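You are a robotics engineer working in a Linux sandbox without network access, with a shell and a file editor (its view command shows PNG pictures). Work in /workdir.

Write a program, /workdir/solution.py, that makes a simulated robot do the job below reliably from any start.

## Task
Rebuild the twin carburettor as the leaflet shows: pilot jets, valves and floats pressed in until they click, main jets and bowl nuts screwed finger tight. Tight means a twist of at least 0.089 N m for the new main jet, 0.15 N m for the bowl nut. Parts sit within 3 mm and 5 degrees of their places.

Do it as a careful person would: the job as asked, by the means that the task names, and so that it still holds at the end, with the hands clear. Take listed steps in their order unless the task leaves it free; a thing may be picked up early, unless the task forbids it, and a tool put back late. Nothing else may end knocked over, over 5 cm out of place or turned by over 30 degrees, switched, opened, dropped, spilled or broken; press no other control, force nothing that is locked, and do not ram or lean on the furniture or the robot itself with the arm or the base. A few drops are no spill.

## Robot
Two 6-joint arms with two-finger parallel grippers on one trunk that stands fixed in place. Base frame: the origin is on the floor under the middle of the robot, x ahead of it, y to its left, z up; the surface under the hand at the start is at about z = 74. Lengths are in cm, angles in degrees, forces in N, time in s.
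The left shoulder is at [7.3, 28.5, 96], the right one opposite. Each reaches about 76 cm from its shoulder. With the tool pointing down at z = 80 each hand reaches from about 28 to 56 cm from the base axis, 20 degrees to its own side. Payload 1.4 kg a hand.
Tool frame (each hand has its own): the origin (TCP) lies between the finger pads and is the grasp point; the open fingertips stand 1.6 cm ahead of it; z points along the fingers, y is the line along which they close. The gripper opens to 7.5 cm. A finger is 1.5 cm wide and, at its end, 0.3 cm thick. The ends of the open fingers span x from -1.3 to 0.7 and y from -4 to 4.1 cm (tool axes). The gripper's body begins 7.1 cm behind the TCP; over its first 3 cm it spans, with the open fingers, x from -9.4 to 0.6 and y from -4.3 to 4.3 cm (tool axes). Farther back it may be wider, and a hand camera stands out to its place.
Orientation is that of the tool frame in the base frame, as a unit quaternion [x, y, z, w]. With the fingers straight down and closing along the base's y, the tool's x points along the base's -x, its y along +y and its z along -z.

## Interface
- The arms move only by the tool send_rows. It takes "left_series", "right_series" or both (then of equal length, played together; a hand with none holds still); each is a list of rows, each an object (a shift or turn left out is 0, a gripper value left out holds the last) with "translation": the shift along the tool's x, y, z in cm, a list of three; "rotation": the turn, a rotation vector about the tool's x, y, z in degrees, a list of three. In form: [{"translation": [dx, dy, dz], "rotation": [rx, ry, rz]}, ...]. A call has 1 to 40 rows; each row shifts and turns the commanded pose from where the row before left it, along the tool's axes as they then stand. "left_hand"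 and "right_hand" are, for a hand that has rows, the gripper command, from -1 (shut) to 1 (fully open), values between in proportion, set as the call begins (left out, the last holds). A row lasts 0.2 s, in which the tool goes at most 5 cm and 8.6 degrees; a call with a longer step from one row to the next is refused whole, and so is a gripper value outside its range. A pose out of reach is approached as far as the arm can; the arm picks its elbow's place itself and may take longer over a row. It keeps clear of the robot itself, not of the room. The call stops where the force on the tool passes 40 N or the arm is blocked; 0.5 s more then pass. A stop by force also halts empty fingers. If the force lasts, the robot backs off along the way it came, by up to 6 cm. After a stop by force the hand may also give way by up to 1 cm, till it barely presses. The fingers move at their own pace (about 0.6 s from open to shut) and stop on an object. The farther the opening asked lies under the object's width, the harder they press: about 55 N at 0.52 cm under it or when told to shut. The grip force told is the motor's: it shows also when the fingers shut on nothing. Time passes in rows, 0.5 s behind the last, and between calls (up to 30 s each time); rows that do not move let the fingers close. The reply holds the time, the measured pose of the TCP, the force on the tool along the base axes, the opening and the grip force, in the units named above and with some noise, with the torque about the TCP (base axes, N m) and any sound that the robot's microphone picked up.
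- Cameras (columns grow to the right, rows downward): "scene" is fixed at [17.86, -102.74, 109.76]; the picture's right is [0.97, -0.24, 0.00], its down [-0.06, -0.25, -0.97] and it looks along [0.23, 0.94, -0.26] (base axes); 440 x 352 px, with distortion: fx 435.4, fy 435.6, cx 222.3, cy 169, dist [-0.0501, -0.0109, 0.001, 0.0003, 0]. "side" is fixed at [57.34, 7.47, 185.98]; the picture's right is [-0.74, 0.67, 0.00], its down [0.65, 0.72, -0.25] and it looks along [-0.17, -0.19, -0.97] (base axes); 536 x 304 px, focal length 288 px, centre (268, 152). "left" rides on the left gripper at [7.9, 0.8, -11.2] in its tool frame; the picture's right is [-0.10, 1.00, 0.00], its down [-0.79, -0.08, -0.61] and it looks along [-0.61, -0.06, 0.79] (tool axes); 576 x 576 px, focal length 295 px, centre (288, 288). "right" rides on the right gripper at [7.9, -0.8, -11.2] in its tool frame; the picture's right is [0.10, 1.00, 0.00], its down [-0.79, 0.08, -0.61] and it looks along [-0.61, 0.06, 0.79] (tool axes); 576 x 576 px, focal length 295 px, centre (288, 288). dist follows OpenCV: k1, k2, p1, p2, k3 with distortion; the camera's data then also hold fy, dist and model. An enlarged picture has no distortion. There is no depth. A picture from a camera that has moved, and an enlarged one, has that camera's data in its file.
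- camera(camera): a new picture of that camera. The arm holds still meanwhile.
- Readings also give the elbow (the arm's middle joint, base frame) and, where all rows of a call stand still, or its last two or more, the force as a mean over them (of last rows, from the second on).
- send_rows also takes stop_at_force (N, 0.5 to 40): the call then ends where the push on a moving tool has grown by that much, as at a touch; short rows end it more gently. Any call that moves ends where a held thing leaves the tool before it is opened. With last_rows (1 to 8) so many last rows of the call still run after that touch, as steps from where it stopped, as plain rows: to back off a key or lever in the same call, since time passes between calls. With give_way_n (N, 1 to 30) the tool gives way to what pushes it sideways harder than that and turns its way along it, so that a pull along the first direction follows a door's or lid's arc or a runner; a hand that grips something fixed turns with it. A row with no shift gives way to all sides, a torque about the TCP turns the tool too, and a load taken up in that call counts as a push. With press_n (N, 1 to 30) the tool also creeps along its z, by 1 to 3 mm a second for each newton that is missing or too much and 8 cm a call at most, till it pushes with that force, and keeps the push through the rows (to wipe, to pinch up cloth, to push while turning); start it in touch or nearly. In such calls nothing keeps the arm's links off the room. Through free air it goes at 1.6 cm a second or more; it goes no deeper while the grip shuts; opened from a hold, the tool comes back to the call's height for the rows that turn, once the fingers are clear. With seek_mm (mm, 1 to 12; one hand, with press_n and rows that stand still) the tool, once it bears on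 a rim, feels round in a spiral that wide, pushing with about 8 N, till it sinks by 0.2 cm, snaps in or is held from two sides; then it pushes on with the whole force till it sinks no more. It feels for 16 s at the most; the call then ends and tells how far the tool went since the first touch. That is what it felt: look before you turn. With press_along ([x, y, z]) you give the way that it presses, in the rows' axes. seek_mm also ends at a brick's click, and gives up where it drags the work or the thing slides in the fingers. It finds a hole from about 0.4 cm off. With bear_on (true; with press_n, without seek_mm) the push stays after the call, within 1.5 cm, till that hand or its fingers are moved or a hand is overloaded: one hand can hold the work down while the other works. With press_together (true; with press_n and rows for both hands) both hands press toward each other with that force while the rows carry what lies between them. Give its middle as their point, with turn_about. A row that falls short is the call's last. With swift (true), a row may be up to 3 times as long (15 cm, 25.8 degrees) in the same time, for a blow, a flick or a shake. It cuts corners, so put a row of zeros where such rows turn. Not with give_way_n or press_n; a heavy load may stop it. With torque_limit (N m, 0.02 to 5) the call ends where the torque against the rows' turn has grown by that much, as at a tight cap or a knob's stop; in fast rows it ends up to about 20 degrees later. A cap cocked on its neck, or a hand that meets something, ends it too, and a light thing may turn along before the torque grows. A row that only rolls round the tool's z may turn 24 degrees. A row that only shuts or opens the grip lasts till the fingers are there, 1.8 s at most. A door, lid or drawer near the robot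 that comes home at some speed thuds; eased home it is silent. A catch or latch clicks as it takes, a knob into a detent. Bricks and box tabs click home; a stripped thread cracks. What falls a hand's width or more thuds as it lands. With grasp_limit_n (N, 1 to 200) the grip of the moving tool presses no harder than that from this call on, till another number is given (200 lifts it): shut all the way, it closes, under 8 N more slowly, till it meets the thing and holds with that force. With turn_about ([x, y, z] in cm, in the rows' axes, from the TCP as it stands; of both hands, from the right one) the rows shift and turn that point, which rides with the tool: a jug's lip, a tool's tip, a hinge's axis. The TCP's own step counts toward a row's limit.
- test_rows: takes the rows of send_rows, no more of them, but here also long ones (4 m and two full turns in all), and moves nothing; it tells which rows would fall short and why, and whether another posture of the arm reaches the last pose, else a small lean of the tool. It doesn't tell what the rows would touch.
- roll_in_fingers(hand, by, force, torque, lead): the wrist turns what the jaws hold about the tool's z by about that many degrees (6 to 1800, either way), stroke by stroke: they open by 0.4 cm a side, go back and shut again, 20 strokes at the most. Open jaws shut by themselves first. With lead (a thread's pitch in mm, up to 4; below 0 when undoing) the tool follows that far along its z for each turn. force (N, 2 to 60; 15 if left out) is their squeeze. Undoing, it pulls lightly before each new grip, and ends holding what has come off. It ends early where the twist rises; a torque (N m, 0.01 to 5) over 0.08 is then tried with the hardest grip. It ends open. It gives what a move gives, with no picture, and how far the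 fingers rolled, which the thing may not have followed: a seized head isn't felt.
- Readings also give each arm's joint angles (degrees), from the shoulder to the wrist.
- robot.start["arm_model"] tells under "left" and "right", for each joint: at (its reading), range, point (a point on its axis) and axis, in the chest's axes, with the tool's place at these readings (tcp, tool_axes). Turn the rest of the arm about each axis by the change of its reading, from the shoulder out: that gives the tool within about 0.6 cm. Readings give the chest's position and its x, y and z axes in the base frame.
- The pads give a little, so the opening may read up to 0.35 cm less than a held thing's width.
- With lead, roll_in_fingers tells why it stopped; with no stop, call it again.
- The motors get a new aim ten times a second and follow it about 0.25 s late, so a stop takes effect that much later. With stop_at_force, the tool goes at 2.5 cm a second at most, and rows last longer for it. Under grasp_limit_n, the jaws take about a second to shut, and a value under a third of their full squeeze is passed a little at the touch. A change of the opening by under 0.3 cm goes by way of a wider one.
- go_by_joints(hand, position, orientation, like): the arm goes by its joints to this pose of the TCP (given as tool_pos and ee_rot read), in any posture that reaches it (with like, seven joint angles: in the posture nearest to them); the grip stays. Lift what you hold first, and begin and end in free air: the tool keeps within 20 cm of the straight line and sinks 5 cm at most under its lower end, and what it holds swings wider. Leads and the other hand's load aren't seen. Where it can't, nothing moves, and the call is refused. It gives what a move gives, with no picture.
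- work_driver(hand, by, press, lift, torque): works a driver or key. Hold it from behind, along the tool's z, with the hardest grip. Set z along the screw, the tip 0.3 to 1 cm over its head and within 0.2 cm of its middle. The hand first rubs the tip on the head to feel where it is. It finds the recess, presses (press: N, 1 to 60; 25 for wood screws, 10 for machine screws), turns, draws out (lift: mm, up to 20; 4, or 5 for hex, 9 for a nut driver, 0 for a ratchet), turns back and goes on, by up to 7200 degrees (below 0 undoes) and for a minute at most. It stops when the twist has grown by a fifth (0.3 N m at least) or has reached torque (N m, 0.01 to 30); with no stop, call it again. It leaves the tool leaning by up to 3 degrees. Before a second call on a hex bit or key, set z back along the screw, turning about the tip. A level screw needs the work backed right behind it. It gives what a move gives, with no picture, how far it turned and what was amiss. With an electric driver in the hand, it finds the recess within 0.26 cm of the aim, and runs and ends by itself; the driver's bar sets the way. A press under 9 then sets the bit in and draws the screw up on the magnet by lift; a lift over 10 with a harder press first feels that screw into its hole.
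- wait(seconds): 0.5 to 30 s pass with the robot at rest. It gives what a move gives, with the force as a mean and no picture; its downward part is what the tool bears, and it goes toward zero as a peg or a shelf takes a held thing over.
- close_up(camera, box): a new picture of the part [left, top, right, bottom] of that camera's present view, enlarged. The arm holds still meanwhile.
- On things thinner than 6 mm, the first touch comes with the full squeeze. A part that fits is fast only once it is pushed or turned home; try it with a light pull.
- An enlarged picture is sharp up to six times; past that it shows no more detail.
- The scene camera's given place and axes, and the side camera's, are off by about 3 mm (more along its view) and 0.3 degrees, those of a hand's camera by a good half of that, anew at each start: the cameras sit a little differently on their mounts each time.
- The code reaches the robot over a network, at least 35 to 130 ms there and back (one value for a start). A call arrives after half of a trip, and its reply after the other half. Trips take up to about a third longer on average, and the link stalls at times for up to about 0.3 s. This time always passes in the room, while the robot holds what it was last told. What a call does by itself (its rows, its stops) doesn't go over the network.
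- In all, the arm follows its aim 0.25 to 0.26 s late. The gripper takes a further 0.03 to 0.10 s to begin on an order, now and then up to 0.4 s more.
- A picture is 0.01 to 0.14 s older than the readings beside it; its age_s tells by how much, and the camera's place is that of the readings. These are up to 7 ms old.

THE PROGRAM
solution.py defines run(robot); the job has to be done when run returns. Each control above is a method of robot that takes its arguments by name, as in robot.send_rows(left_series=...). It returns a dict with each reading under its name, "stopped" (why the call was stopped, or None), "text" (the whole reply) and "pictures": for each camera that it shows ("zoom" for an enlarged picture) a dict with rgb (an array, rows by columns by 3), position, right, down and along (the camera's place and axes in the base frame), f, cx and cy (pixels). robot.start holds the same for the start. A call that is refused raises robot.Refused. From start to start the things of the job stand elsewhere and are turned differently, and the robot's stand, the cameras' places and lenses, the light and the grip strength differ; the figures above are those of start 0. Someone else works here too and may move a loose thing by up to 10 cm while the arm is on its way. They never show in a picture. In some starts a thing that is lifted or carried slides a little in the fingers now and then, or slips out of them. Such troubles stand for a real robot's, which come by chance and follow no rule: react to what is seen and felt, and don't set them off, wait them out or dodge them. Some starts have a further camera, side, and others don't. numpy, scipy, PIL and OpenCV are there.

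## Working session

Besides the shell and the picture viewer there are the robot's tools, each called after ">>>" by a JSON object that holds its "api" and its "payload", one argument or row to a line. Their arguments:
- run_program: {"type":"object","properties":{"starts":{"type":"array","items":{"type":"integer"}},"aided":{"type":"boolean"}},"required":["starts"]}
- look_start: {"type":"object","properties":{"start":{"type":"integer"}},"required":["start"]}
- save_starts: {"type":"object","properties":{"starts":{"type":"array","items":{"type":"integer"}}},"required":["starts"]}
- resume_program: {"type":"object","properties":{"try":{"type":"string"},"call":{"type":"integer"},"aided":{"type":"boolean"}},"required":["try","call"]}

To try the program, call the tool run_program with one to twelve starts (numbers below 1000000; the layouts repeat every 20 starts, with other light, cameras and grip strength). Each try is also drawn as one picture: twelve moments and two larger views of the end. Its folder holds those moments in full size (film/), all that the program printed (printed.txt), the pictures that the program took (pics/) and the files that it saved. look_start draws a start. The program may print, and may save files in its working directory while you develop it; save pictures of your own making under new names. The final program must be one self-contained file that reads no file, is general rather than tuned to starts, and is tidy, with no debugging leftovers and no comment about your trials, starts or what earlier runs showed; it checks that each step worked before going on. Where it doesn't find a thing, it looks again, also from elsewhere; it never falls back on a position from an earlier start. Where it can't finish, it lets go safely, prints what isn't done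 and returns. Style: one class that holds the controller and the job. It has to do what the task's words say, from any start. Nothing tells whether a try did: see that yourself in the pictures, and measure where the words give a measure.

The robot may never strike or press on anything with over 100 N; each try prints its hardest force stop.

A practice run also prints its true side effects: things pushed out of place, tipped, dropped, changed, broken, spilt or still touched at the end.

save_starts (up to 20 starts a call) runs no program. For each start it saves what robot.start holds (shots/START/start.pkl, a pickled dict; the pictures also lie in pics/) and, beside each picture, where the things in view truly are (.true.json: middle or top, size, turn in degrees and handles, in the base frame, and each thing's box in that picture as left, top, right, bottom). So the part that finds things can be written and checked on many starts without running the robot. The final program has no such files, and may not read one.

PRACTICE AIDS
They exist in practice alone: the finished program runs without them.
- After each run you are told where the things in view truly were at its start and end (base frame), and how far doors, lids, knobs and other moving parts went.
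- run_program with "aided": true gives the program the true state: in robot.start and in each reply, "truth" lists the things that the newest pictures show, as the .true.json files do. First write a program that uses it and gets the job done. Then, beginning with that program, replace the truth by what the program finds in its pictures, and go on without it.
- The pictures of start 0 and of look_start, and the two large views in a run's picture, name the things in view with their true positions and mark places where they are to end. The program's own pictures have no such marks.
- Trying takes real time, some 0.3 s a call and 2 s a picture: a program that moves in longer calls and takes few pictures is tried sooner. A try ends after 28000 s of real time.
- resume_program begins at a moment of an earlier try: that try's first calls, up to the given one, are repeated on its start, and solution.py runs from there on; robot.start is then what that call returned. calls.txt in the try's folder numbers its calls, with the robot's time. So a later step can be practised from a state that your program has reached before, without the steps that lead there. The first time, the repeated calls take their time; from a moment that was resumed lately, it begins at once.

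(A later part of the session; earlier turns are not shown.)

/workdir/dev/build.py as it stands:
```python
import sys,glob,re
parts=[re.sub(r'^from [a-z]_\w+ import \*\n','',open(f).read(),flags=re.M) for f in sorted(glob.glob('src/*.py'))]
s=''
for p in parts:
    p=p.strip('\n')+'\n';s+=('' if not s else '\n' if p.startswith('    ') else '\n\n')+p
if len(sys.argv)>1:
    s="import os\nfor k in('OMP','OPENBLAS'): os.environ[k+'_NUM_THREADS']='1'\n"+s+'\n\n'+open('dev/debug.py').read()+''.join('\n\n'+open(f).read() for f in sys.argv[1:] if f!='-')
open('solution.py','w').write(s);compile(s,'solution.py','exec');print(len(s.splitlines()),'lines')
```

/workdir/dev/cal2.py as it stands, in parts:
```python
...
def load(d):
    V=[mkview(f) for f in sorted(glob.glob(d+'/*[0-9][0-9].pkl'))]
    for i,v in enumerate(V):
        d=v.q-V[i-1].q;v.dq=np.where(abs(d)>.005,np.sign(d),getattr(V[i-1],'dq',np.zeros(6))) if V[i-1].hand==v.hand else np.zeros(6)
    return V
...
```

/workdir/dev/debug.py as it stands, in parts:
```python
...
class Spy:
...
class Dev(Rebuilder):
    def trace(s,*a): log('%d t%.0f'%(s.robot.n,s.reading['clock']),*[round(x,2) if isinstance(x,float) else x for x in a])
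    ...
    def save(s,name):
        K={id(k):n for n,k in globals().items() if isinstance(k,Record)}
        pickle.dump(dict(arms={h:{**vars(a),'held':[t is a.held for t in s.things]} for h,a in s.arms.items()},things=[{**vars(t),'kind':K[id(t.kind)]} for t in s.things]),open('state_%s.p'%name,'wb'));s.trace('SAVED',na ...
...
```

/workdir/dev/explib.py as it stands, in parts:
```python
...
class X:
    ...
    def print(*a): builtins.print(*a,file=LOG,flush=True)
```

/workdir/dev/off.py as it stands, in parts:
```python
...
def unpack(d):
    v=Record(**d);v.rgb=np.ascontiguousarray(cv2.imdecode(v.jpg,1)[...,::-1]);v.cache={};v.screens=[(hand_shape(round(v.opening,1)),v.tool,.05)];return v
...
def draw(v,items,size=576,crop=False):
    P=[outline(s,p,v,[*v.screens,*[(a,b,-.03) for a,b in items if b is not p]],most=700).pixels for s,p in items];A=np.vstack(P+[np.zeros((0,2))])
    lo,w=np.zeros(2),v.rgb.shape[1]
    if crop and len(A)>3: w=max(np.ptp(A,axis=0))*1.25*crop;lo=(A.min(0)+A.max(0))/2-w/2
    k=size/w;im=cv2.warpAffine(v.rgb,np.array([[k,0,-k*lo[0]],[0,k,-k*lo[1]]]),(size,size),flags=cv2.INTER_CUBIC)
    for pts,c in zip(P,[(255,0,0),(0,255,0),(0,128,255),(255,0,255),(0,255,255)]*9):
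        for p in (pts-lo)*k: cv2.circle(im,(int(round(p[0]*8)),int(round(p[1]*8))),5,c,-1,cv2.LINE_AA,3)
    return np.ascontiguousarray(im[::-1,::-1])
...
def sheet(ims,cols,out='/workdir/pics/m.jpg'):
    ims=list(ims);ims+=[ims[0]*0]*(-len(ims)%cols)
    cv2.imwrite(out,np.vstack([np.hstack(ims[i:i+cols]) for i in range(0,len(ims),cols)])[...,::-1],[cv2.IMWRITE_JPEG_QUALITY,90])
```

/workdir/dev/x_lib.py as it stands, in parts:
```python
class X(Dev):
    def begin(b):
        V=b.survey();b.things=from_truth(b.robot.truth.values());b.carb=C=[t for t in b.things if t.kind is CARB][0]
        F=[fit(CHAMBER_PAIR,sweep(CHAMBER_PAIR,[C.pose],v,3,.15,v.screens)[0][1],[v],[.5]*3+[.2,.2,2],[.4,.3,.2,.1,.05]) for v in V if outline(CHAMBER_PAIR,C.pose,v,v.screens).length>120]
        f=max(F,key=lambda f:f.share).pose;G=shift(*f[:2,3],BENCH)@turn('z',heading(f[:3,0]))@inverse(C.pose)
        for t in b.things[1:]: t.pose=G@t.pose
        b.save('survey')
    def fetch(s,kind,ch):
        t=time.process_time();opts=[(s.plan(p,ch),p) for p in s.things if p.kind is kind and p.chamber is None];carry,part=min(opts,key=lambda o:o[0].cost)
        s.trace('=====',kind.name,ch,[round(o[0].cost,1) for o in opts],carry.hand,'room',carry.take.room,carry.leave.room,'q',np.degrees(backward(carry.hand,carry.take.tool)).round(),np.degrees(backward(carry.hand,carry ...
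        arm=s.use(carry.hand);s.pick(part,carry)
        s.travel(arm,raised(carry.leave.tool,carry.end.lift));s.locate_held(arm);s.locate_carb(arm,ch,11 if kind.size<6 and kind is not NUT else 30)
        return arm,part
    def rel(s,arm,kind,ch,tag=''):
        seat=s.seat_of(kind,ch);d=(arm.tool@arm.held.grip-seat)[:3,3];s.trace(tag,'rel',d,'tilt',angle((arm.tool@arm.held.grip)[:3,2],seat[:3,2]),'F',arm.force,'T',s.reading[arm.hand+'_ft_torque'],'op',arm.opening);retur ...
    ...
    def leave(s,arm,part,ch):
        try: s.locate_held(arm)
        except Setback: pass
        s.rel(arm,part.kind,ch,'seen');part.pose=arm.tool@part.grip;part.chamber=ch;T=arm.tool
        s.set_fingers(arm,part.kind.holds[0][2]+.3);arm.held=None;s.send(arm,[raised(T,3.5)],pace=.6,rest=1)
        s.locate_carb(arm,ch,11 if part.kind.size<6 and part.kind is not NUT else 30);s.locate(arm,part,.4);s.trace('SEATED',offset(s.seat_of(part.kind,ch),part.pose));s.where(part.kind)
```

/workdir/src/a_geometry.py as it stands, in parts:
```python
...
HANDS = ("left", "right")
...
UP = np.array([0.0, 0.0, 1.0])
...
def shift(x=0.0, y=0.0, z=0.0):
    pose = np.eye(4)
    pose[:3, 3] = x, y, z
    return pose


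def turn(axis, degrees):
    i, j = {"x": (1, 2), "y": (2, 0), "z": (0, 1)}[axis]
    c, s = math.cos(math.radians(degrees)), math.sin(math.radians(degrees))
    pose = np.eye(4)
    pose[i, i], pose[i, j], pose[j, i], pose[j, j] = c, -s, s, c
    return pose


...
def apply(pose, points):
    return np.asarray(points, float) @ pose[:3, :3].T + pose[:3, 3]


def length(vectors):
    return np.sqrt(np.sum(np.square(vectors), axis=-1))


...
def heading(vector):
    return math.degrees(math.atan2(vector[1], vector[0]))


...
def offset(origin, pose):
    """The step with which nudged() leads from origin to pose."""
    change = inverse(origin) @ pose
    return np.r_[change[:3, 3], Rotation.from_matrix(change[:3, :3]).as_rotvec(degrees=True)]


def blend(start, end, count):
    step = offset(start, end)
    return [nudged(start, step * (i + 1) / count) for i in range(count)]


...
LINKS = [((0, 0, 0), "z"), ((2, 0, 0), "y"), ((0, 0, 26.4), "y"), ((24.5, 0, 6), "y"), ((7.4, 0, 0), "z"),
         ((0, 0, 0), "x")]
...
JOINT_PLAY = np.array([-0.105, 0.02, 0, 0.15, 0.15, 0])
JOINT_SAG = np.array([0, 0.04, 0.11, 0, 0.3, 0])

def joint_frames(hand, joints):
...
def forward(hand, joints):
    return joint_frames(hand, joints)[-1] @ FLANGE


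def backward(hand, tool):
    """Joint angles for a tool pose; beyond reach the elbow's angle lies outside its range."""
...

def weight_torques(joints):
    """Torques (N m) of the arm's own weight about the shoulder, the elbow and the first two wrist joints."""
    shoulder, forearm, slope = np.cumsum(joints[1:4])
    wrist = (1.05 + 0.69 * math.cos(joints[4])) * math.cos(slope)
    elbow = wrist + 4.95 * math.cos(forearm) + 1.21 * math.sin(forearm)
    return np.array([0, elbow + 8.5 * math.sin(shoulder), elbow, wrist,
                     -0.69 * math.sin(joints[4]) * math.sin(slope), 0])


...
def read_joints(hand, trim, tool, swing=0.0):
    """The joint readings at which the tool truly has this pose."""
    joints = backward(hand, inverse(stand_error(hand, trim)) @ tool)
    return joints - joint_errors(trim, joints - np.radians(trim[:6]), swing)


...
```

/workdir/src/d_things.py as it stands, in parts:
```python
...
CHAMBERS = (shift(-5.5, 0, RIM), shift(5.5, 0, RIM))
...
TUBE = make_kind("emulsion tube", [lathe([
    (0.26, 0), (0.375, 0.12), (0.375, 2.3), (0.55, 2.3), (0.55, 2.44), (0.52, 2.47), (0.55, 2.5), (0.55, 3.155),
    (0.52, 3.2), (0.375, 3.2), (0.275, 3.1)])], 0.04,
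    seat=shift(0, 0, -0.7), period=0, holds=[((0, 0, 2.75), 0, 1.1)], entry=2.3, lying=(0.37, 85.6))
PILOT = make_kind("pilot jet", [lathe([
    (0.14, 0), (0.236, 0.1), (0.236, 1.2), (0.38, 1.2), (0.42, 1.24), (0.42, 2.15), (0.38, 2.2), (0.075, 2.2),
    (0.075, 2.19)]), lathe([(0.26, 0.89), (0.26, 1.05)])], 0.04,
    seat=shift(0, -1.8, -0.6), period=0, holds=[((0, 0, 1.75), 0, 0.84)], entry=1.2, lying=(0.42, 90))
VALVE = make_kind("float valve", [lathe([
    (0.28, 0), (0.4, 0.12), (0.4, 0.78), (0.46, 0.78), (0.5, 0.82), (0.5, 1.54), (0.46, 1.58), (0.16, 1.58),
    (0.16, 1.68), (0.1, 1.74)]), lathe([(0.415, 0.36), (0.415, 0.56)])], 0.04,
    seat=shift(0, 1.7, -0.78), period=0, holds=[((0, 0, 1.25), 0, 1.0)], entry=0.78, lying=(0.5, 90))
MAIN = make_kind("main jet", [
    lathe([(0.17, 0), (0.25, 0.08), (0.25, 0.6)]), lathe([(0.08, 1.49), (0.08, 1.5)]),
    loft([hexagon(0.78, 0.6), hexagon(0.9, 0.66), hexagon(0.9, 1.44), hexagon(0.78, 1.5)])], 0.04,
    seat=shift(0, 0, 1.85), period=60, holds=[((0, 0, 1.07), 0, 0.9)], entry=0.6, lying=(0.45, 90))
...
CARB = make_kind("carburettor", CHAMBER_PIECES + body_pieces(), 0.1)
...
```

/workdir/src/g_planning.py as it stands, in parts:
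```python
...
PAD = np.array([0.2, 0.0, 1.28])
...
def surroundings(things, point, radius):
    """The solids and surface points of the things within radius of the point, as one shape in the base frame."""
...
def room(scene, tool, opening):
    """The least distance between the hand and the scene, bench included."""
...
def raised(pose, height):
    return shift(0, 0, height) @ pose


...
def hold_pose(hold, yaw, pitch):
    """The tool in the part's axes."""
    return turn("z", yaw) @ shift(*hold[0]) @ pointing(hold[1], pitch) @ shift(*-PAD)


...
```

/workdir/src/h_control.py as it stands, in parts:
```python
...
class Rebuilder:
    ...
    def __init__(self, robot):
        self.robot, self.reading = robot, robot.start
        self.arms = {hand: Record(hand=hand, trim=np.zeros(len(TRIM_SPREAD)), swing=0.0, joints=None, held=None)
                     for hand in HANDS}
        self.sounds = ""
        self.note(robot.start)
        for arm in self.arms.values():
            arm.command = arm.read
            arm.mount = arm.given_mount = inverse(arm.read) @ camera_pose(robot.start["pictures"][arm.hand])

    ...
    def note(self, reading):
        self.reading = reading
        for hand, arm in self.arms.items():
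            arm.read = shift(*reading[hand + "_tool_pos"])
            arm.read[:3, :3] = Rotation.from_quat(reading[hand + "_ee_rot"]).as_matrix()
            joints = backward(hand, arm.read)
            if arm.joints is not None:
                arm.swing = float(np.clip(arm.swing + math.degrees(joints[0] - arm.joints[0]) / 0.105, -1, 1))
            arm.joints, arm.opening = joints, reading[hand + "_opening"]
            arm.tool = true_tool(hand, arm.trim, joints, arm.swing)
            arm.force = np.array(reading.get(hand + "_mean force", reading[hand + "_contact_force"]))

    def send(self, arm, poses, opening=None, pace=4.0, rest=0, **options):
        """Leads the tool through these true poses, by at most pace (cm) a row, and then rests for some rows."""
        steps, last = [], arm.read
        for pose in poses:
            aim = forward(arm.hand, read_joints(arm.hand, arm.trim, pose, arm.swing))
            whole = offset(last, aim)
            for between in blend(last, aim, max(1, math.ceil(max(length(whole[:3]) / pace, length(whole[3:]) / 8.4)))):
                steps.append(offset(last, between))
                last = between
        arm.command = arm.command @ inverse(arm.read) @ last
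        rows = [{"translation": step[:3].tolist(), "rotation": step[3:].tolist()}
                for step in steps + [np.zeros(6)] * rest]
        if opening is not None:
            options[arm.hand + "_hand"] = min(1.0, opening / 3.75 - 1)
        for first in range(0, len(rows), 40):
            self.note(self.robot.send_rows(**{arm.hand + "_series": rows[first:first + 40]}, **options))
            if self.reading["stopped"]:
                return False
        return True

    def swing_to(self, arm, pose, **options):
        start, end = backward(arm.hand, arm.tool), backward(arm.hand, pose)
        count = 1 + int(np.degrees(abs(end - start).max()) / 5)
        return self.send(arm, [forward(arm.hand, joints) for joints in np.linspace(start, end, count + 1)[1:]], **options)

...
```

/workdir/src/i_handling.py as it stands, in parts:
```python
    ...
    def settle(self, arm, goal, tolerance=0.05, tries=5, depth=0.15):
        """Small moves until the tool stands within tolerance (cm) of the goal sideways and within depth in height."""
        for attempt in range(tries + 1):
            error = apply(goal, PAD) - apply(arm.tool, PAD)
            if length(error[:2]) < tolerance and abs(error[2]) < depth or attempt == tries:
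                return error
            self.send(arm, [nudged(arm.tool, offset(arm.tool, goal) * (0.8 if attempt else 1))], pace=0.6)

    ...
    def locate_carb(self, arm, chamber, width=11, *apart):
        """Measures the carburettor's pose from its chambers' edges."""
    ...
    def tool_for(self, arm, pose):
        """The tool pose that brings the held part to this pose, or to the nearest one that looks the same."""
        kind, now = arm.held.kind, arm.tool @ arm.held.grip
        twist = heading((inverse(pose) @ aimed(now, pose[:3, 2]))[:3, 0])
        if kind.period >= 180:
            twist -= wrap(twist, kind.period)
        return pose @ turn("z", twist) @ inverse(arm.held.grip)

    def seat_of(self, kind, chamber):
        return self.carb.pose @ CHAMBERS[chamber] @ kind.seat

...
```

```bash
cd /workdir && python - <<'E'
p='src/d_things.py';s=open(p).read()
s=s.replace("(0.236, 0.1), (0.236, 1.2), (0.38, 1.2), (0.42, 1.24), (0.42, 2.15), (0.38, 2.2)","(0.24, 0.1), (0.24, 1.2), (0.382, 1.2), (0.422, 1.24), (0.422, 2.155), (0.382, 2.2)")
open(p,'w').write(s)
p='src/a_geometry.py';s=open(p).read()
s=s.replace("JOINT_SAG = ","JOINT_STIFFNESS = np.array([80, 80, 80, 10, 10, 10])\nJOINT_SAG = ")
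s=s.replace('''def weight_torques(''','''def load_torques(hand, joints, point, force, torque):
    """The joint torques (N m) with which the hand exerts this force (N) and torque (N m) at the point."""
    return np.array([frame[:3, "xyz".index(axis)] @ (np.cross(point - frame[:3, 3], force) / 100 + torque)
                     for frame, (_, axis) in zip(joint_frames(hand, joints), LINKS)])


def weight_torques(''')
open(p,'w').write(s)
p='src/h_control.py';s=open(p).read()
s=s.replace("            arm.command = arm.read\n","")
s=s.replace("swing=0.0, joints=None, held=None)\n                     for hand in HANDS}","swing=0.0, joints=None, command=None,\n                                  held=None) for hand in HANDS}")
a=s.index("    def send(");b=s.index("    def swing_to")
s=s[:a]+'''    def send(self, arm, poses, opening=None, pace=4.0, rest=0, load=None, **options):
        """Leads the tool through these true poses, by at most pace (cm) a row, and then rests for some rows.

        load: a force and a torque that the pads are to exert there; the soft joints are wound up by that much.
        """
        steps, command = [], arm.joints if arm.command is None else arm.command
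        last = forward(arm.hand, command)
        for pose in poses:
            command = read_joints(arm.hand, arm.trim, pose, arm.swing)
            if load is not None:
                command += load_torques(arm.hand, backward(arm.hand, pose), apply(pose, PAD), *load) / JOINT_STIFFNESS
            aim = forward(arm.hand, command)
            whole = offset(last, aim)
            for between in blend(last, aim, max(1, math.ceil(max(length(whole[:3]) / pace, length(whole[3:]) / 8.4)))):
                steps.append(offset(last, between))
                last = between
        if poses:
            arm.command = None if load is None else command
        rows = [{"translation": step[:3].tolist(), "rotation": step[3:].tolist()}
                for step in steps + [np.zeros(6)] * rest]
        if opening is not None:
            options[arm.hand + "_hand"] = min(1.0, opening / 3.75 - 1)
        for first in range(0, len(rows), 40):
            self.note(self.robot.send_rows(**{arm.hand + "_series": rows[first:first + 40]}, **options))
            if self.reading["stopped"]:
                arm.command = None
                return False
        return True

'''+s[b:]
s=s.replace('''        self.reading = reading
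        for hand''','''        self.reading = reading
        self.sounds += "".join(line for line in reading.get("text", "").splitlines() if line.startswith("heard"))
        for hand''')
open(p,'w').write(s)
E
cat >> dev/x_lib.py <<'E'
    def trel(s,arm,kind,ch):
        seat=s.seat_of(kind,ch);d=(arm.tool@arm.held.grip-seat)[:3,3];h=heading(arm.tool[:3,1])-90
        return (turn('z',-h)[:3,:3]@d)
    def enter(s,arm,kind,ch,w=8):
        at=lambda z,o=0: shift(*(turn('z',heading(arm.tool[:3,1])-90)[:2,0]*o))@s.tool_for(arm,raised(s.seat_of(kind,ch),z))
        for o in(0,0,-.12,.12,0):
            s.settle(arm,at(kind.entry+.5,o),.12,2,.2);s.locate_carb(arm,ch,w);s.settle(arm,at(kind.entry+.25,o),.05,4,.2);a=s.trel(arm,kind,ch)
            s.send(arm,[at(kind.entry-.15,o)],pace=.2);b=s.trel(arm,kind,ch)
            s.send(arm,[at(kind.entry-.3,o)],pace=.2,rest=2,load=(-2*UP,0));c=s.trel(arm,kind,ch);s.trace('ENTER',o,a,b,c,arm.force)
            if c[2]<kind.entry-.4: return True
            s.send(arm,[raised(arm.tool,.9)],pace=.5)
    def ramp(s,arm,kind,ch,forces,stop=True):
        s.sounds=''
        for F in forces:
            s.send(arm,[arm.tool],pace=.3,rest=3,load=(-F*UP,0));s.rel(arm,kind,ch,'RAMP %g'%F)
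            if s.sounds and stop: break
        s.send(arm,[arm.tool],pace=.6,rest=2);s.rel(arm,kind,ch,'RAMP off')
E
cat > dev/x3.py <<'E'
def run(robot):
    r=Spy(robot);s=X(r);s.begin()
    arm,part=s.fetch(TUBE,0);s.enter(arm,TUBE,0)
    s.send(arm,[s.tool_for(arm,s.seat_of(TUBE,0))],pace=.25,load=(-2*UP,0));D=[]
    for f,t in[((0,0,-2),0),((3,0,-5),0),((-3,0,-5),0),((0,3,-5),0),((0,-3,-5),0),((0,0,-12),0),((0,0,-2),0)]:
        s.send(arm,[arm.tool],pace=.4,rest=5,load=(np.array(f),t*UP));s.rel(arm,TUBE,0,'K %s'%(f,))
        D.append([arm.command-arm.joints,load_torques(arm.hand,arm.joints,arm.read[:3,3],-arm.force,-np.array(s.reading[arm.hand+'_ft_torque']))])
    D=np.array(D);D-=D.mean(0);s.trace('STIFF',(D[:,0]*D[:,1]).sum(0)/(D[:,0]**2).sum(0),D[:,1].std(0))
    s.send(arm,[arm.tool]);s.leave(arm,part,0);s.save('tube')
    for kind in(PILOT,VALVE):
        arm,part=s.fetch(kind,0);s.enter(arm,kind,0);s.ramp(arm,kind,0,[3,5,7,9,11,13,15,18,21]);s.leave(arm,part,0)
    s.save('valve')
    arm,part=s.fetch(MAIN,0);s.save('main')
E
python dev/build.py dev/x_lib.py dev/x3.py
```

```text
1177 lines
```

>>> {"api": "run_program", "payload": {
  "starts": [13,7],
  "aided": true
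}}

```text
start 13: the program ran to its end; ended at 302 s after 207 calls; force stops 0; side effects: cb main0 is still touched; picture: runs/015_start13/film.png
truly, at the start (base frame, cm): twin carburettor middle [42.2, -0.8, 80.2], turned -88.0 degrees; emulsion tube middle [29.6, 22.8, 76.4], turned 140.0 degrees; bowl gasket middle [42.8, 19.0, 75.9], turned -90.0 degrees; carburettor bowl middle [43.6, 35.1, 76.4], turned -167.0 degrees; emulsion tube middle [27.9, -40.3, 75.6], turned -113.0 degrees; bowl gasket middle [41.1, -30.3, 75.9], turned -85.0 degrees; carburettor bowl middle [40.2, -20.3, 76.5], turned -85.0 degrees; new main jet middle [27.2, 26.2, 77.5], turned -90.0 degrees; new pilot jet middle [24.7, 12.4, 75.1], turned -112.0 degrees; float valve middle [36.5, 34.9, 74.9], turned -167.0 degrees; carburettor float middle [26.7, 40.4, 75.2], turned -96.0 degrees; bowl nut middle [27.6, 6.4, 75.9], turned -72.0 degrees; new main jet middle [25.0, -24.5, 77.5], turned -85.0 degrees; new pilot jet middle [35.5, -39.1, 75.1], turned 143.0 degrees; float valve middle [30.7, -29.6, 75.7], turned -83.0 degrees; carburettor float middle [25.7, -0.1, 75.2], turned 107.0 degrees
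truly, at the end (base frame, cm): twin carburettor middle [42.2, -0.8, 80.2], turned -88.0 degrees; emulsion tube middle [42.0, 4.7, 85.7], turned -13.0 degrees; bowl gasket middle [42.7, 19.0, 75.9], turned -90.0 degrees; carburettor bowl middle [43.6, 35.1, 76.4], turned -167.0 degrees; emulsion tube middle [27.9, -40.3, 75.6], turned -113.0 degrees; bowl gasket middle [41.1, -30.3, 75.9], turned -85.0 degrees; carburettor bowl middle [40.2, -20.3, 76.5], turned -85.0 degrees; new main jet middle [42.2, 4.6, 89.5], turned -148.0 degrees; new pilot jet middle [40.2, 4.6, 85.3], turned -163.0 degrees; float valve middle [43.0, 3.8, 84.8], turned 149.0 degrees; carburettor float middle [26.7, 40.4, 75.2], turned -96.0 degrees; bowl nut middle [27.6, 6.4, 75.9], turned -72.0 degrees; new main jet middle [25.0, -24.5, 77.5], turned -85.0 degrees; new pilot jet middle [35.5, -39.1, 75.1], turned 143.0 degrees; float valve middle [30.7, -29.6, 75.7], turned -83.0 degrees; carburettor float middle [25.7, -0.1, 75.2], turned 107.0 degrees

start 7: the program ran to its end; ended at 322 s after 207 calls; force stops 0; side effects: cb main0 is still touched; picture: runs/015_start7/film.png
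truly, at the start (base frame, cm): twin carburettor middle [41.0, -6.0, 80.2], turned -90.0 degrees; emulsion tube middle [32.2, 10.4, 76.4], turned -70.0 degrees; bowl gasket middle [42.8, 14.0, 75.9], turned -90.0 degrees; carburettor bowl middle [33.0, 30.5, 76.3], turned 82.0 degrees; emulsion tube middle [35.5, -25.1, 76.4], turned -136.0 degrees; bowl gasket middle [42.8, -36.0, 75.9], turned -90.0 degrees; carburettor bowl middle [46.5, -24.7, 76.5], turned 149.0 degrees; new main jet middle [27.2, 21.2, 77.5], turned -90.0 degrees; new pilot jet middle [46.2, 7.3, 75.1], turned -138.0 degrees; float valve middle [22.9, 20.3, 74.9], turned 72.0 degrees; carburettor float middle [27.4, 5.1, 75.2], turned -168.0 degrees; bowl nut middle [34.4, 19.1, 76.7], turned -107.0 degrees; new main jet middle [27.2, -28.8, 77.5], turned -90.0 degrees; new pilot jet middle [42.0, -42.1, 75.1], turned 106.0 degrees; float valve middle [22.4, -29.2, 74.9], turned 61.0 degrees; carburettor float middle [38.5, -49.5, 75.2], turned 135.0 degrees
truly, at the end (base frame, cm): twin carburettor middle [41.0, -6.0, 80.2], turned -90.0 degrees; emulsion tube middle [41.0, -0.5, 85.7], turned 130.0 degrees; bowl gasket middle [42.8, 14.0, 75.9], turned -90.0 degrees; carburettor bowl middle [33.0, 30.5, 76.3], turned 82.0 degrees; emulsion tube middle [35.5, -25.1, 76.4], turned -136.0 degrees; bowl gasket middle [42.8, -36.0, 75.9], turned -90.0 degrees; carburettor bowl middle [46.5, -24.7, 76.5], turned 149.0 degrees; new main jet middle [41.4, -0.2, 89.6], turned -149.0 degrees; new pilot jet middle [39.2, -0.5, 85.3], turned 45.0 degrees; float valve middle [42.7, -0.5, 85.4], turned 18.0 degrees; carburettor float middle [27.4, 5.1, 75.2], turned -168.0 degrees; bowl nut middle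 [34.4, 19.1, 76.7], turned -107.0 degrees; new main jet middle [27.2, -28.8, 77.5], turned -90.0 degrees; new pilot jet middle [42.0, -42.1, 75.1], turned 106.0 degrees; float valve middle [22.4, -29.2, 74.9], turned 61.0 degrees; carburettor float middle [38.5, -49.5, 75.2], turned 135.0 degrees
```

```bash
cd /workdir && for d in runs/015_*; do echo $d; egrep 'ENTER|====|held|RAMP| K |STIFF|#|SEATED|truth|SAVED|shut' $d/log.txt | cut -c1-200; tail -3 $d/printed.txt; done
```

```text
runs/015_start13
52 t97 SAVED survey
52 t97 ===== emulsion tube 0 [np.float64(5.0), np.float64(5.3)] left room 0.37 0.18 q [-14.  17.  43.  30.   0. -20.] [-41.  35.  -9.  64.  -0. 106.] cpu 0.34
64 t112 shut 1.0 28.1
67 t121 held [0.06 0.04 0.13] [-0.48 -0.49 -0.  ] share 0.68 len 14.6
76 t129 ENTER 0 [-0.02 -0.05  2.42] [0.01 0.03 2.06] [ 0.1  -0.    1.77] [ 0.72 -0.76  0.27]
78 t133 K (0, 0, -2) rel [-0.02 -0.04 -0.03] tilt 0.26 F [0.13 0.22 1.37] T [0.04, -0.02, 0.0] op 1.0
79 t136 K (3, 0, -5) rel [ 0.2  -0.01 -0.07] tilt 0.51 F [-2.5   0.6   3.26] T [0.05, 0.04, -0.01] op 1.0
80 t139 K (-3, 0, -5) rel [-0.27 -0.07 -0.14] tilt 0.8 F [ 2.41 -0.67  4.68] T [-0.01, -0.08, -0.02] op 1.0
81 t142 K (0, 3, -5) rel [-0.14  0.2  -0.11] tilt 0.3 F [ 0.58 -1.63  3.55] T [-0.06, -0.07, 0.01] op 1.0
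82 t146 K (0, -3, -5) rel [-0.07 -0.28 -0.07] tilt 1.18 F [0.61 1.65 4.87] T [0.1, 0.0, 0.0] op 1.0
83 t149 K (0, 0, -12) rel [-0.17 -0.14 -0.25] tilt 0.98 F [ 0.46 -0.11 11.01] T [0.03, 0.04, -0.02] op 1.0
84 t152 K (0, 0, -2) rel [-0.08 -0.16 -0.06] tilt 0.92 F [-0.04  0.18  1.42] T [0.03, 0.0, 0.04] op 1.0
84 t152 STIFF [64.61 82.98 85.27 10.57  9.53  6.31] [0.38 1.27 0.96 0.38 0.23 0.06]
86 t153 held [ 0.02 -0.04 -0.01] [-1.47 -1.22 -0.  ] share 0.50 len 14.7
90 t156 SEATED [ 0.06 -0.    0.05 -0.84 -1.89 74.8 ]
90 t156 truth [([42.0, 4.7, 85.7], [84.1, 87.3], -13.0, 0), ([27.9, -40.3, 75.6], [74.0, 77.2], -113.0, 0)]
90 t156 SAVED tube
90 t156 ===== pilot jet 0 [np.float64(3.7), np.float64(3.9)] left room 1.2 0.23 q [-53.  21.  43.  26.  -0.  43.] [-43.  32.  -3.  60.   0. 104.] cpu 0.56
100 t168 shut 0.72 42.0
103 t173 held [0.03 0.   0.02] [ 0.65  0.1  -0.  ] share 0.71 len 6.1
112 t181 ENTER 0 [-0.09  0.05  1.39] [-0.15  0.09  1.13] [ 0.09 -0.02  0.48] [-0.35  0.59 -0.06]
113 t183 RAMP 3 rel [-0.13 -0.11  0.1 ] tilt 0.65 F [ 1.09 -0.23  0.59] T [0.02, -0.02, 0.03] op 0.72
   # 114 send_rows None ['heard: snap']
114 t185 RAMP 5 rel [-0.15 -0.14 -0.15] tilt 0.74 F [0.59 0.22 2.98] T [0.04, -0.07, 0.0] op 0.72
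115 t187 RAMP off rel [-0.02 -0.14 -0.07] tilt 0.75 F [ 0.17 -0.34  1.34] T [0.06, -0.08, -0.01] op 0.72
116 t187 held [-0.05  0.01 -0.05] [-1.87 -0.8  -0.  ] share 0.52 len 6.2
120 t190 SEATED [  0.01  -0.07  -0.07  -0.83  -0.36 -74.99]
120 t190 truth [([40.2, 4.6, 85.3], [84.2, 86.4], -163.0, 0), ([35.5, -39.1, 75.1], [74.0, 76.2], 143.0, 0)]
120 t190 ===== float valve 0 [np.float64(6.1), np.float64(9.8)] left room 0.36 0.08 q [ 19.  27.  36.  27.   0. -70.] [-29.  48. -27.  69.   0. -61.] cpu 0.64
133 t211 shut 0.84 38.1
136 t217 held [-0.02 -0.02 -0.06] [ 0.56  2.51 -0.  ] share 0.66 len 10.0
143 t223 ENTER 0 [-0.03  0.03  0.97] [-0.09  0.    0.71] [ 0.01 -0.    0.58] [-1.33  0.79  2.31]
151 t231 ENTER 0 [-0.05 -0.03  1.05] [ 0.01 -0.06  0.83] [ 0.01 -0.02  0.64] [ 1.   -0.82  2.86]
160 t240 ENTER -0.12 [-0.13  0.03  0.9 ] [-0.09 -0.05  0.7 ] [-0.08 -0.03  0.53] [-0.42  0.6   2.75]
168 t248 ENTER 0.12 [0.1  0.03 0.99] [0.17 0.08 0.73] [0.21 0.07 0.71] [ 0.62 -0.59  4.06]
178 t258 ENTER 0 [-0.15  0.02  0.92] [-0.04 -0.06  0.89] [ 0.   -0.02  0.58] [-0.78  0.4   2.08]
180 t262 RAMP 3 rel [0.19 0.18 0.82] tilt 1.0 F [ 0.35 -0.17  0.22] T [0.0, 0.01, -0.04] op 0.84
181 t264 RAMP 5 rel [0.29 0.25 0.59] tilt 0.85 F [ 0.3  -0.27  5.19] T [0.0, 0.0, 0.02] op 0.84
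182 t266 RAMP 7 rel [0.31 0.25 0.51] tilt 0.66 F [ 0.75 -0.69  7.93] T [0.0, 0.0, 0.01] op 0.84
183 t268 RAMP 9 rel [0.32 0.26 0.46] tilt 0.66 F [ 1.11 -0.76 10.5 ] T [0.07, 0.07, 0.01] op 0.84
184 t270 RAMP 11 rel [0.33 0.27 0.4 ] tilt 0.55 F [-0.59  0.26 11.41] T [0.05, 0.08, 0.01] op 0.84
185 t272 RAMP 13 rel [0.37 0.28 0.35] tilt 0.4 F [-0.1  -0.28 13.09] T [0.04, 0.03, 0.04] op 0.84
186 t273 RAMP 15 rel [0.36 0.31 0.3 ] tilt 0.62 F [-1.51  0.07 14.66] T [0.04, 0.03, 0.01] op 0.84
187 t275 RAMP 18 rel [0.37 0.28 0.25] tilt 0.63 F [ 0.06 -0.58 19.22] T [0.12, 0.04, 0.0] op 0.84
188 t277 RAMP 21 rel [0.42 0.3  0.18] tilt 0.98 F [-1.14 -0.46 21.2 ] T [0.05, 0.02, -0.02] op 0.84
189 t281 RAMP off rel [0.38 0.26 0.67] tilt 0.77 F [ 0.57 -0.79  2.55] T [0.04, 0.0, 0.01] op 0.84
190 t281 held [-0.    0.01  0.01] [-0.64 -1.27 -0.  ] share 0.68 len 10.0
194 t284 SEATED [  -0.27    0.37    0.68   -2.64   -0.39 -135.67]
194 t284 truth [([43.0, 3.8, 84.8], [83.8, 85.9], 149.0, 157), ([30.7, -29.6, 75.7], [74.8, 76.5], -83.0, 0)]
194 t284 SAVED valve
194 t284 ===== main jet 0 [np.float64(7.5), np.float64(9.2)] left room 0.15 0.06 q [-23.   6.  57.  27.  -0.  66.] [-41.  35. -10.  66.  -0. 106.] cpu 0.14
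203 t296 shut 0.8 36.9
206 t302 held [-0.01 -0.02  0.04] [ 0.54 -0.27 -0.47] share 0.61 len 6.6
207 t302 SAVED main
runs/015_start7
52 t98 SAVED survey
52 t98 ===== emulsion tube 0 [np.float64(4.1), np.float64(4.4)] left room 1.5 0.18 q [-34.  32.  21.  38.   0. -24.] [-47.  42. -20.  68.  -0. 103.] cpu 0.5
64 t114 shut 0.98 30.2
67 t124 held [0.08 0.04 0.08] [ 0.03 -0.    0.  ] share 0.74 len 14.7
76 t133 ENTER 0 [-0.01  0.01  2.45] [0.01 0.06 2.25] [-0.    0.    1.45] [ 0.59 -0.88  0.37]
78 t137 K (0, 0, -2) rel [ 0.01 -0.02  0.03] tilt 0.3 F [ 0.72 -0.71  3.37] T [0.02, 0.02, -0.02] op 0.96
79 t139 K (3, 0, -5) rel [0.3  0.1  0.01] tilt 0.75 F [-1.79 -0.2   5.17] T [0.02, 0.05, 0.0] op 0.96
80 t143 K (-3, 0, -5) rel [-0.19 -0.04 -0.06] tilt 0.54 F [ 2.19 -0.99  6.45] T [-0.01, -0.09, -0.01] op 0.96
81 t146 K (0, 3, -5) rel [-0.07  0.2  -0.06] tilt 1.01 F [ 0.72 -2.51  5.77] T [-0.03, -0.01, -0.02] op 0.96
82 t149 K (0, -3, -5) rel [-0.05 -0.22 -0.03] tilt 0.35 F [-1.16  2.51  4.52] T [0.06, -0.02, 0.0] op 0.96
83 t153 K (0, 0, -12) rel [-0.13 -0.12 -0.2 ] tilt 0.6 F [-0.29  0.51 11.3 ] T [0.0, -0.03, -0.01] op 0.96
84 t156 K (0, 0, -2) rel [ 0.03 -0.06  0.02] tilt 0.73 F [ 0.15 -0.04  2.86] T [0.04, 0.02, 0.01] op 0.96
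84 t156 STIFF [64.87 68.34 75.08 11.22  8.16 10.8 ] [0.41 1.18 0.84 0.43 0.2  0.08]
86 t157 held [0.04 0.01 0.05] [-0.16  0.4   0.  ] share 0.58 len 14.8
90 t160 SEATED [  -0.04    0.08    0.08   -0.09    1.1  -120.  ]
90 t160 truth [([41.0, -0.5, 85.7], [84.1, 87.3], 131.0, 1), ([35.5, -25.1, 76.4], [74.8, 78.0], -136.0, 0)]
90 t160 SAVED tube
90 t160 ===== pilot jet 0 [np.float64(4.0), np.float64(4.1)] left room 0.76 0.23 q [-25.  54. -16.  52.   0. -66.] [-49.  42. -18.  66.   0.  86.] cpu 0.69
102 t181 shut 0.7 42.4
106 t193 held [0.06 0.05 0.03] [-0.22 -0.08 -0.  ] share 0.80 len 6.6
115 t201 ENTER 0 [-0.   -0.05  1.29] [-0.04  0.    1.1 ] [ 0.06 -0.02  0.36] [ 0.1  -0.61  0.15]
   # 116 send_rows None ['heard: snap']
116 t203 RAMP 3 rel [-0.06 -0.15  0.03] tilt 0.89 F [-0.01 -0.98  3.38] T [0.01, -0.07, 0.0] op 0.7
117 t204 RAMP off rel [-0.01 -0.1   0.06] tilt 0.77 F [-1.05  0.81 -0.66] T [0.02, -0.05, -0.01] op 0.7
118 t204 held [ 0.   -0.01 -0.  ] [-0.51  0.22  0.  ] share 0.52 len 6.6
122 t207 SEATED [  0.01  -0.     0.02  -0.34   0.08 134.74]
122 t207 truth [([39.2, -0.5, 85.3], [84.2, 86.4], 45.0, 0), ([42.0, -42.1, 75.1], [74.0, 76.2], 106.0, 0)]
122 t207 ===== float valve 0 [np.float64(6.0), np.float64(6.4)] left room 0.89 0.08 q [ -17.    4.   70.   17.    0. -104.] [-35.  55. -40.  75.   0. -65.] cpu 0.72
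130 t225 shut 0.86 28.5
133 t232 held [-0.11 -0.07  0.03] [-1.94  0.08  0.  ] share 0.69 len 11.9
142 t240 ENTER 0 [-0.14  0.06  0.86] [-0.11  0.02  0.71] [-0.01  0.04  0.58] [-1.02  0.43  1.57]
151 t250 ENTER 0 [-0.04  0.11  0.92] [ 0.1  -0.16  0.89] [ 0.15 -0.08  0.75] [-2.1   1.21  2.59]
158 t257 ENTER -0.12 [-0.14 -0.    0.97] [-0.08 -0.02  0.72] [-0.05 -0.05  0.62] [ 1.83 -0.96  3.93]
166 t265 ENTER 0.12 [0.11 0.03 1.05] [ 0.1  -0.12  0.82] [ 0.08 -0.06  0.66] [ 1.32 -1.32  3.81]
174 t274 ENTER 0 [0.09 0.17 0.85] [ 0.14 -0.07  0.85] [ 0.03 -0.04  0.63] [-0.89  0.68  2.03]
176 t278 RAMP 3 rel [0.01 0.04 0.71] tilt 0.88 F [-1.69  0.77  0.02] T [0.0, 0.0, 0.02] op 0.86
177 t280 RAMP 5 rel [0.06 0.06 0.53] tilt 0.96 F [-2.36  1.34  4.1 ] T [0.0, -0.1, 0.06] op 0.86
178 t282 RAMP 7 rel [0.11 0.09 0.45] tilt 0.94 F [-2.2   1.24  6.35] T [-0.02, -0.08, 0.11] op 0.86
179 t284 RAMP 9 rel [0.12 0.1  0.4 ] tilt 1.07 F [-2.06  0.89  7.95] T [0.04, -0.09, 0.1] op 0.86
180 t285 RAMP 11 rel [0.11 0.1  0.35] tilt 1.13 F [-1.8   0.52  9.85] T [0.03, -0.08, 0.03] op 0.86
181 t287 RAMP 13 rel [0.11 0.1  0.3 ] tilt 1.08 F [ 0.12 -0.96 12.96] T [0.1, -0.08, 0.07] op 0.86
182 t289 RAMP 15 rel [0.11 0.1  0.22] tilt 1.04 F [-0.03 -0.79 15.29] T [0.07, -0.1, 0.07] op 0.86
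183 t291 RAMP 18 rel [0.14 0.16 0.13] tilt 1.37 F [-2.    0.04 16.72] T [0.05, -0.16, 0.07] op 0.86
184 t293 RAMP 21 rel [0.1  0.15 0.03] tilt 1.7 F [-1.71  0.2  19.74] T [0.11, -0.18, 0.12] op 0.86
185 t297 RAMP off rel [0.03 0.03 0.39] tilt 1.41 F [-1.81  1.23  1.02] T [0.0, -0.14, 0.03] op 0.86
186 t297 held [-0.01 -0.01  0.03] [ 0.33 -0.7  -0.  ] share 0.70 len 11.8
190 t300 SEATED [  0.    -0.01   0.49   2.58  -0.79 108.49]
190 t300 truth [([42.7, -0.5, 85.4], [84.5, 86.3], 18.0, 2), ([22.4, -29.2, 74.9], [74.0, 75.7], 61.0, 0)]
190 t300 SAVED valve
190 t300 ===== main jet 0 [np.float64(7.6), np.float64(8.5)] left room 0.15 0.06 q [-33.  11.  51.  28.  -0.  57.] [-47.  42. -22.  70.  -0. 103.] cpu 0.14
203 t316 shut 0.8 41.4
206 t321 held [-0.02 -0.02  0.05] [ 1.58 -0.46 -0.35] share 0.72 len 6.6
207 t321 SAVED main
```

```bash
cd /workdir; rm -f pics/m.jpg; cat > /tmp/t.py <<'E'
exec(open('/workdir/dev/off.py').read())
ims=[]
for f,sh in [('015_start7/v/0186_held',VALVE.shape),('015_start7/v/0189_carb',None),('015_start7/v/0190_locate',VALVE.shape),('011_start0/v/0248_held',VALVE.shape),('015_start7/v/0207_carb',None),('015_start7/v/0133_held',None)]:
    p,b,a=pickle.load(open(f'runs/{f}.p','rb'));v=unpack(p);ims.append(draw(v,[],500))
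sheet(ims,3)
E
python /tmp/t.py; ls runs/00[2346]_start0/pics | head -60 | tr '\n' ' '
```

```text
runs/002_start0/pics: 000_left.json 000_left.png 000_right.json 000_right.png 000_scene.json 000_scene.png 000_side.json 000_side.png 001_zoom.json 001_zoom.png 002_zoom.json 002_zoom.png 003_zoom.json 003_zoom.png 004_zoom.json 004_zoom.png 005_zoom.json 005_zoom.png 006_zoom.json 006_zoom.png 008_right.json 008_right.png 009_zoom.json 009_zoom.png  runs/003_start0/pics: 000_left.json 000_left.png 000_right.json 000_right.png 000_scene.json 000_scene.png 000_side.json 000_side.png 005_right.json 005_right.png 006_zoom.json 006_zoom.png 007_zoom.json 007_zoom.png 008_zoom.json 008_zoom.png 009_zoom.json 009_zoom.png 010_zoom.json 010_zoom.png 011_zoom.json 011_zoom.png 012_zoom.json 012_zoom.png 013_zoom.json 013_zoom.png 014_zoom.json 014_zoom.png 015_zoom.json 015_zoom.png  runs/004_start0/pics: 000_left.json 
```

View /workdir/pics/m.jpg

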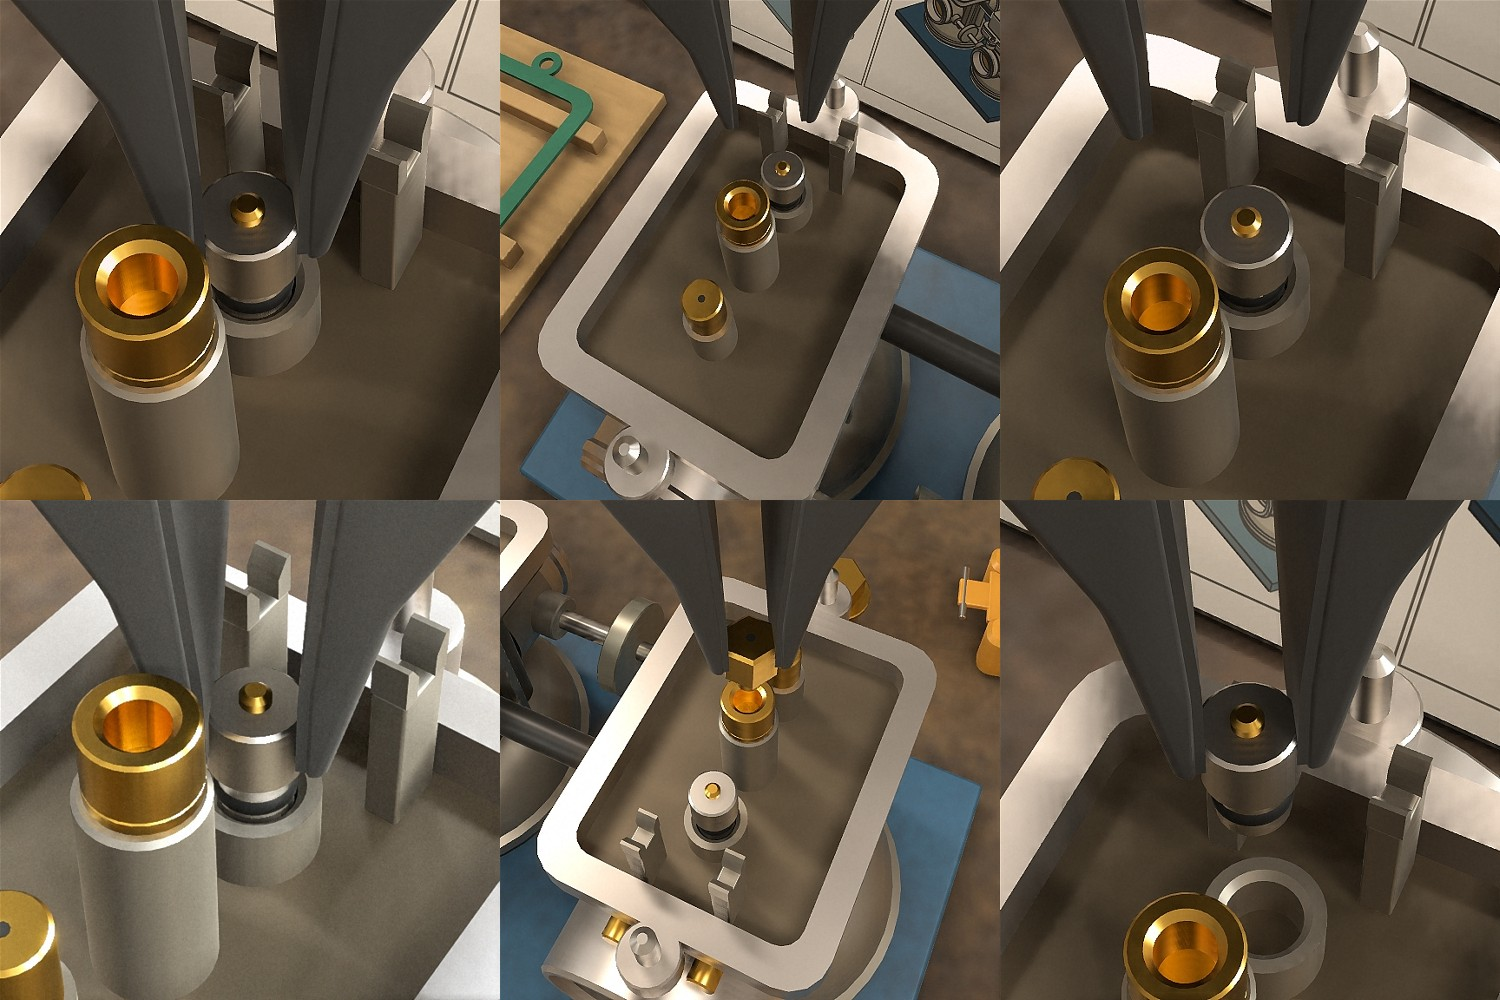

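```bash
cd /workdir && cat > /tmp/t.py <<'E'
exec(open('/workdir/dev/off.py').read())
C=Record(kind=CARB,pose=shift(40,0,74));at=C.pose@CHAMBERS[0]
T=[C]+[Record(kind=k,pose=at@k.seat) for k in(TUBE,PILOT)]
sc=surroundings(T,at[:3,3],20)
for z,h,op in((0,1.4,.9),(.45,1.35,.9),(0,2.06,0)):
    print('z',z,'hold',h,op);print('   ',np.arange(-90,91,15))
    for pitch in(-10,0,10,20,30,40):
        print('%3d'%pitch,np.array([int(100*room(sc,raised(at@VALVE.seat,z)@hold_pose(((0,0,h),0,1),yaw,pitch),op)) for yaw in range(-90,91,15)]))
E
python /tmp/t.py
```

```text
z 0 hold 1.4 0.9
    [-90 -75 -60 -45 -30 -15   0  15  30  45  60  75  90]
-10 [-17 -41 -49 -26 -10   8   7 -18 -10 -16  -7 -16 -11]
  0 [-12 -33 -37 -21  -7   9  10 -16  -1   4  -7  -2  -6]
 10 [ -8 -27 -24 -22  -2  11  12  -8  -6  -8   9  -3  -3]
 20 [  0 -20 -23 -21   0  10   7  -3 -12 -25 -25  -7   0]
 30 [-12   0  -7 -11   3 -10   3   9 -12 -26 -27 -30   0]
 40 [-13  -4  -1   8   3 -18   1  12 -10 -29 -29 -27  -3]
z 0.45 hold 1.35 0.9
    [-90 -75 -60 -45 -30 -15   0  15  30  45  60  75  90]
-10 [-12 -21 -26 -22  -1  16  14 -14   1   4  -7  -3  -2]
  0 [ -9 -23 -22 -21   0  17  17  -4   2  18  10  -3   0]
 10 [ -6 -28 -25 -20   4  19  19  -1   1  -1  15   8   3]
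 20 [  8 -11 -18 -14   7  21  14  13  -2 -14  -5   4  11]
 30 [  6  15   0  -3  11   9  12  16  -2 -21 -21 -18   4]
 40 [ -7   2  19  13   5  -7   8  18  -3 -25 -20 -28  -4]
z 0 hold 2.06 0
    [-90 -75 -60 -45 -30 -15   0  15  30  45  60  75  90]
-10 [-21 -21 -15  19  41  58  63  28   9  -3  -4  19  37]
  0 [-28 -26 -11  23  37  53  63  36  15  14  14  23  38]
 10 [-18 -19  -5  26  50  50  61  38  26  16  15  25  39]
 20 [ 1 -1  7 28 39 50 54 48 35 22  8 12 17]
 30 [ 19  19  21  36  36  39  53  52  41  14  -7 -12  -8]
 40 [ 27  22  24  24  21  28  48  58  41  13 -19 -19 -19]
```

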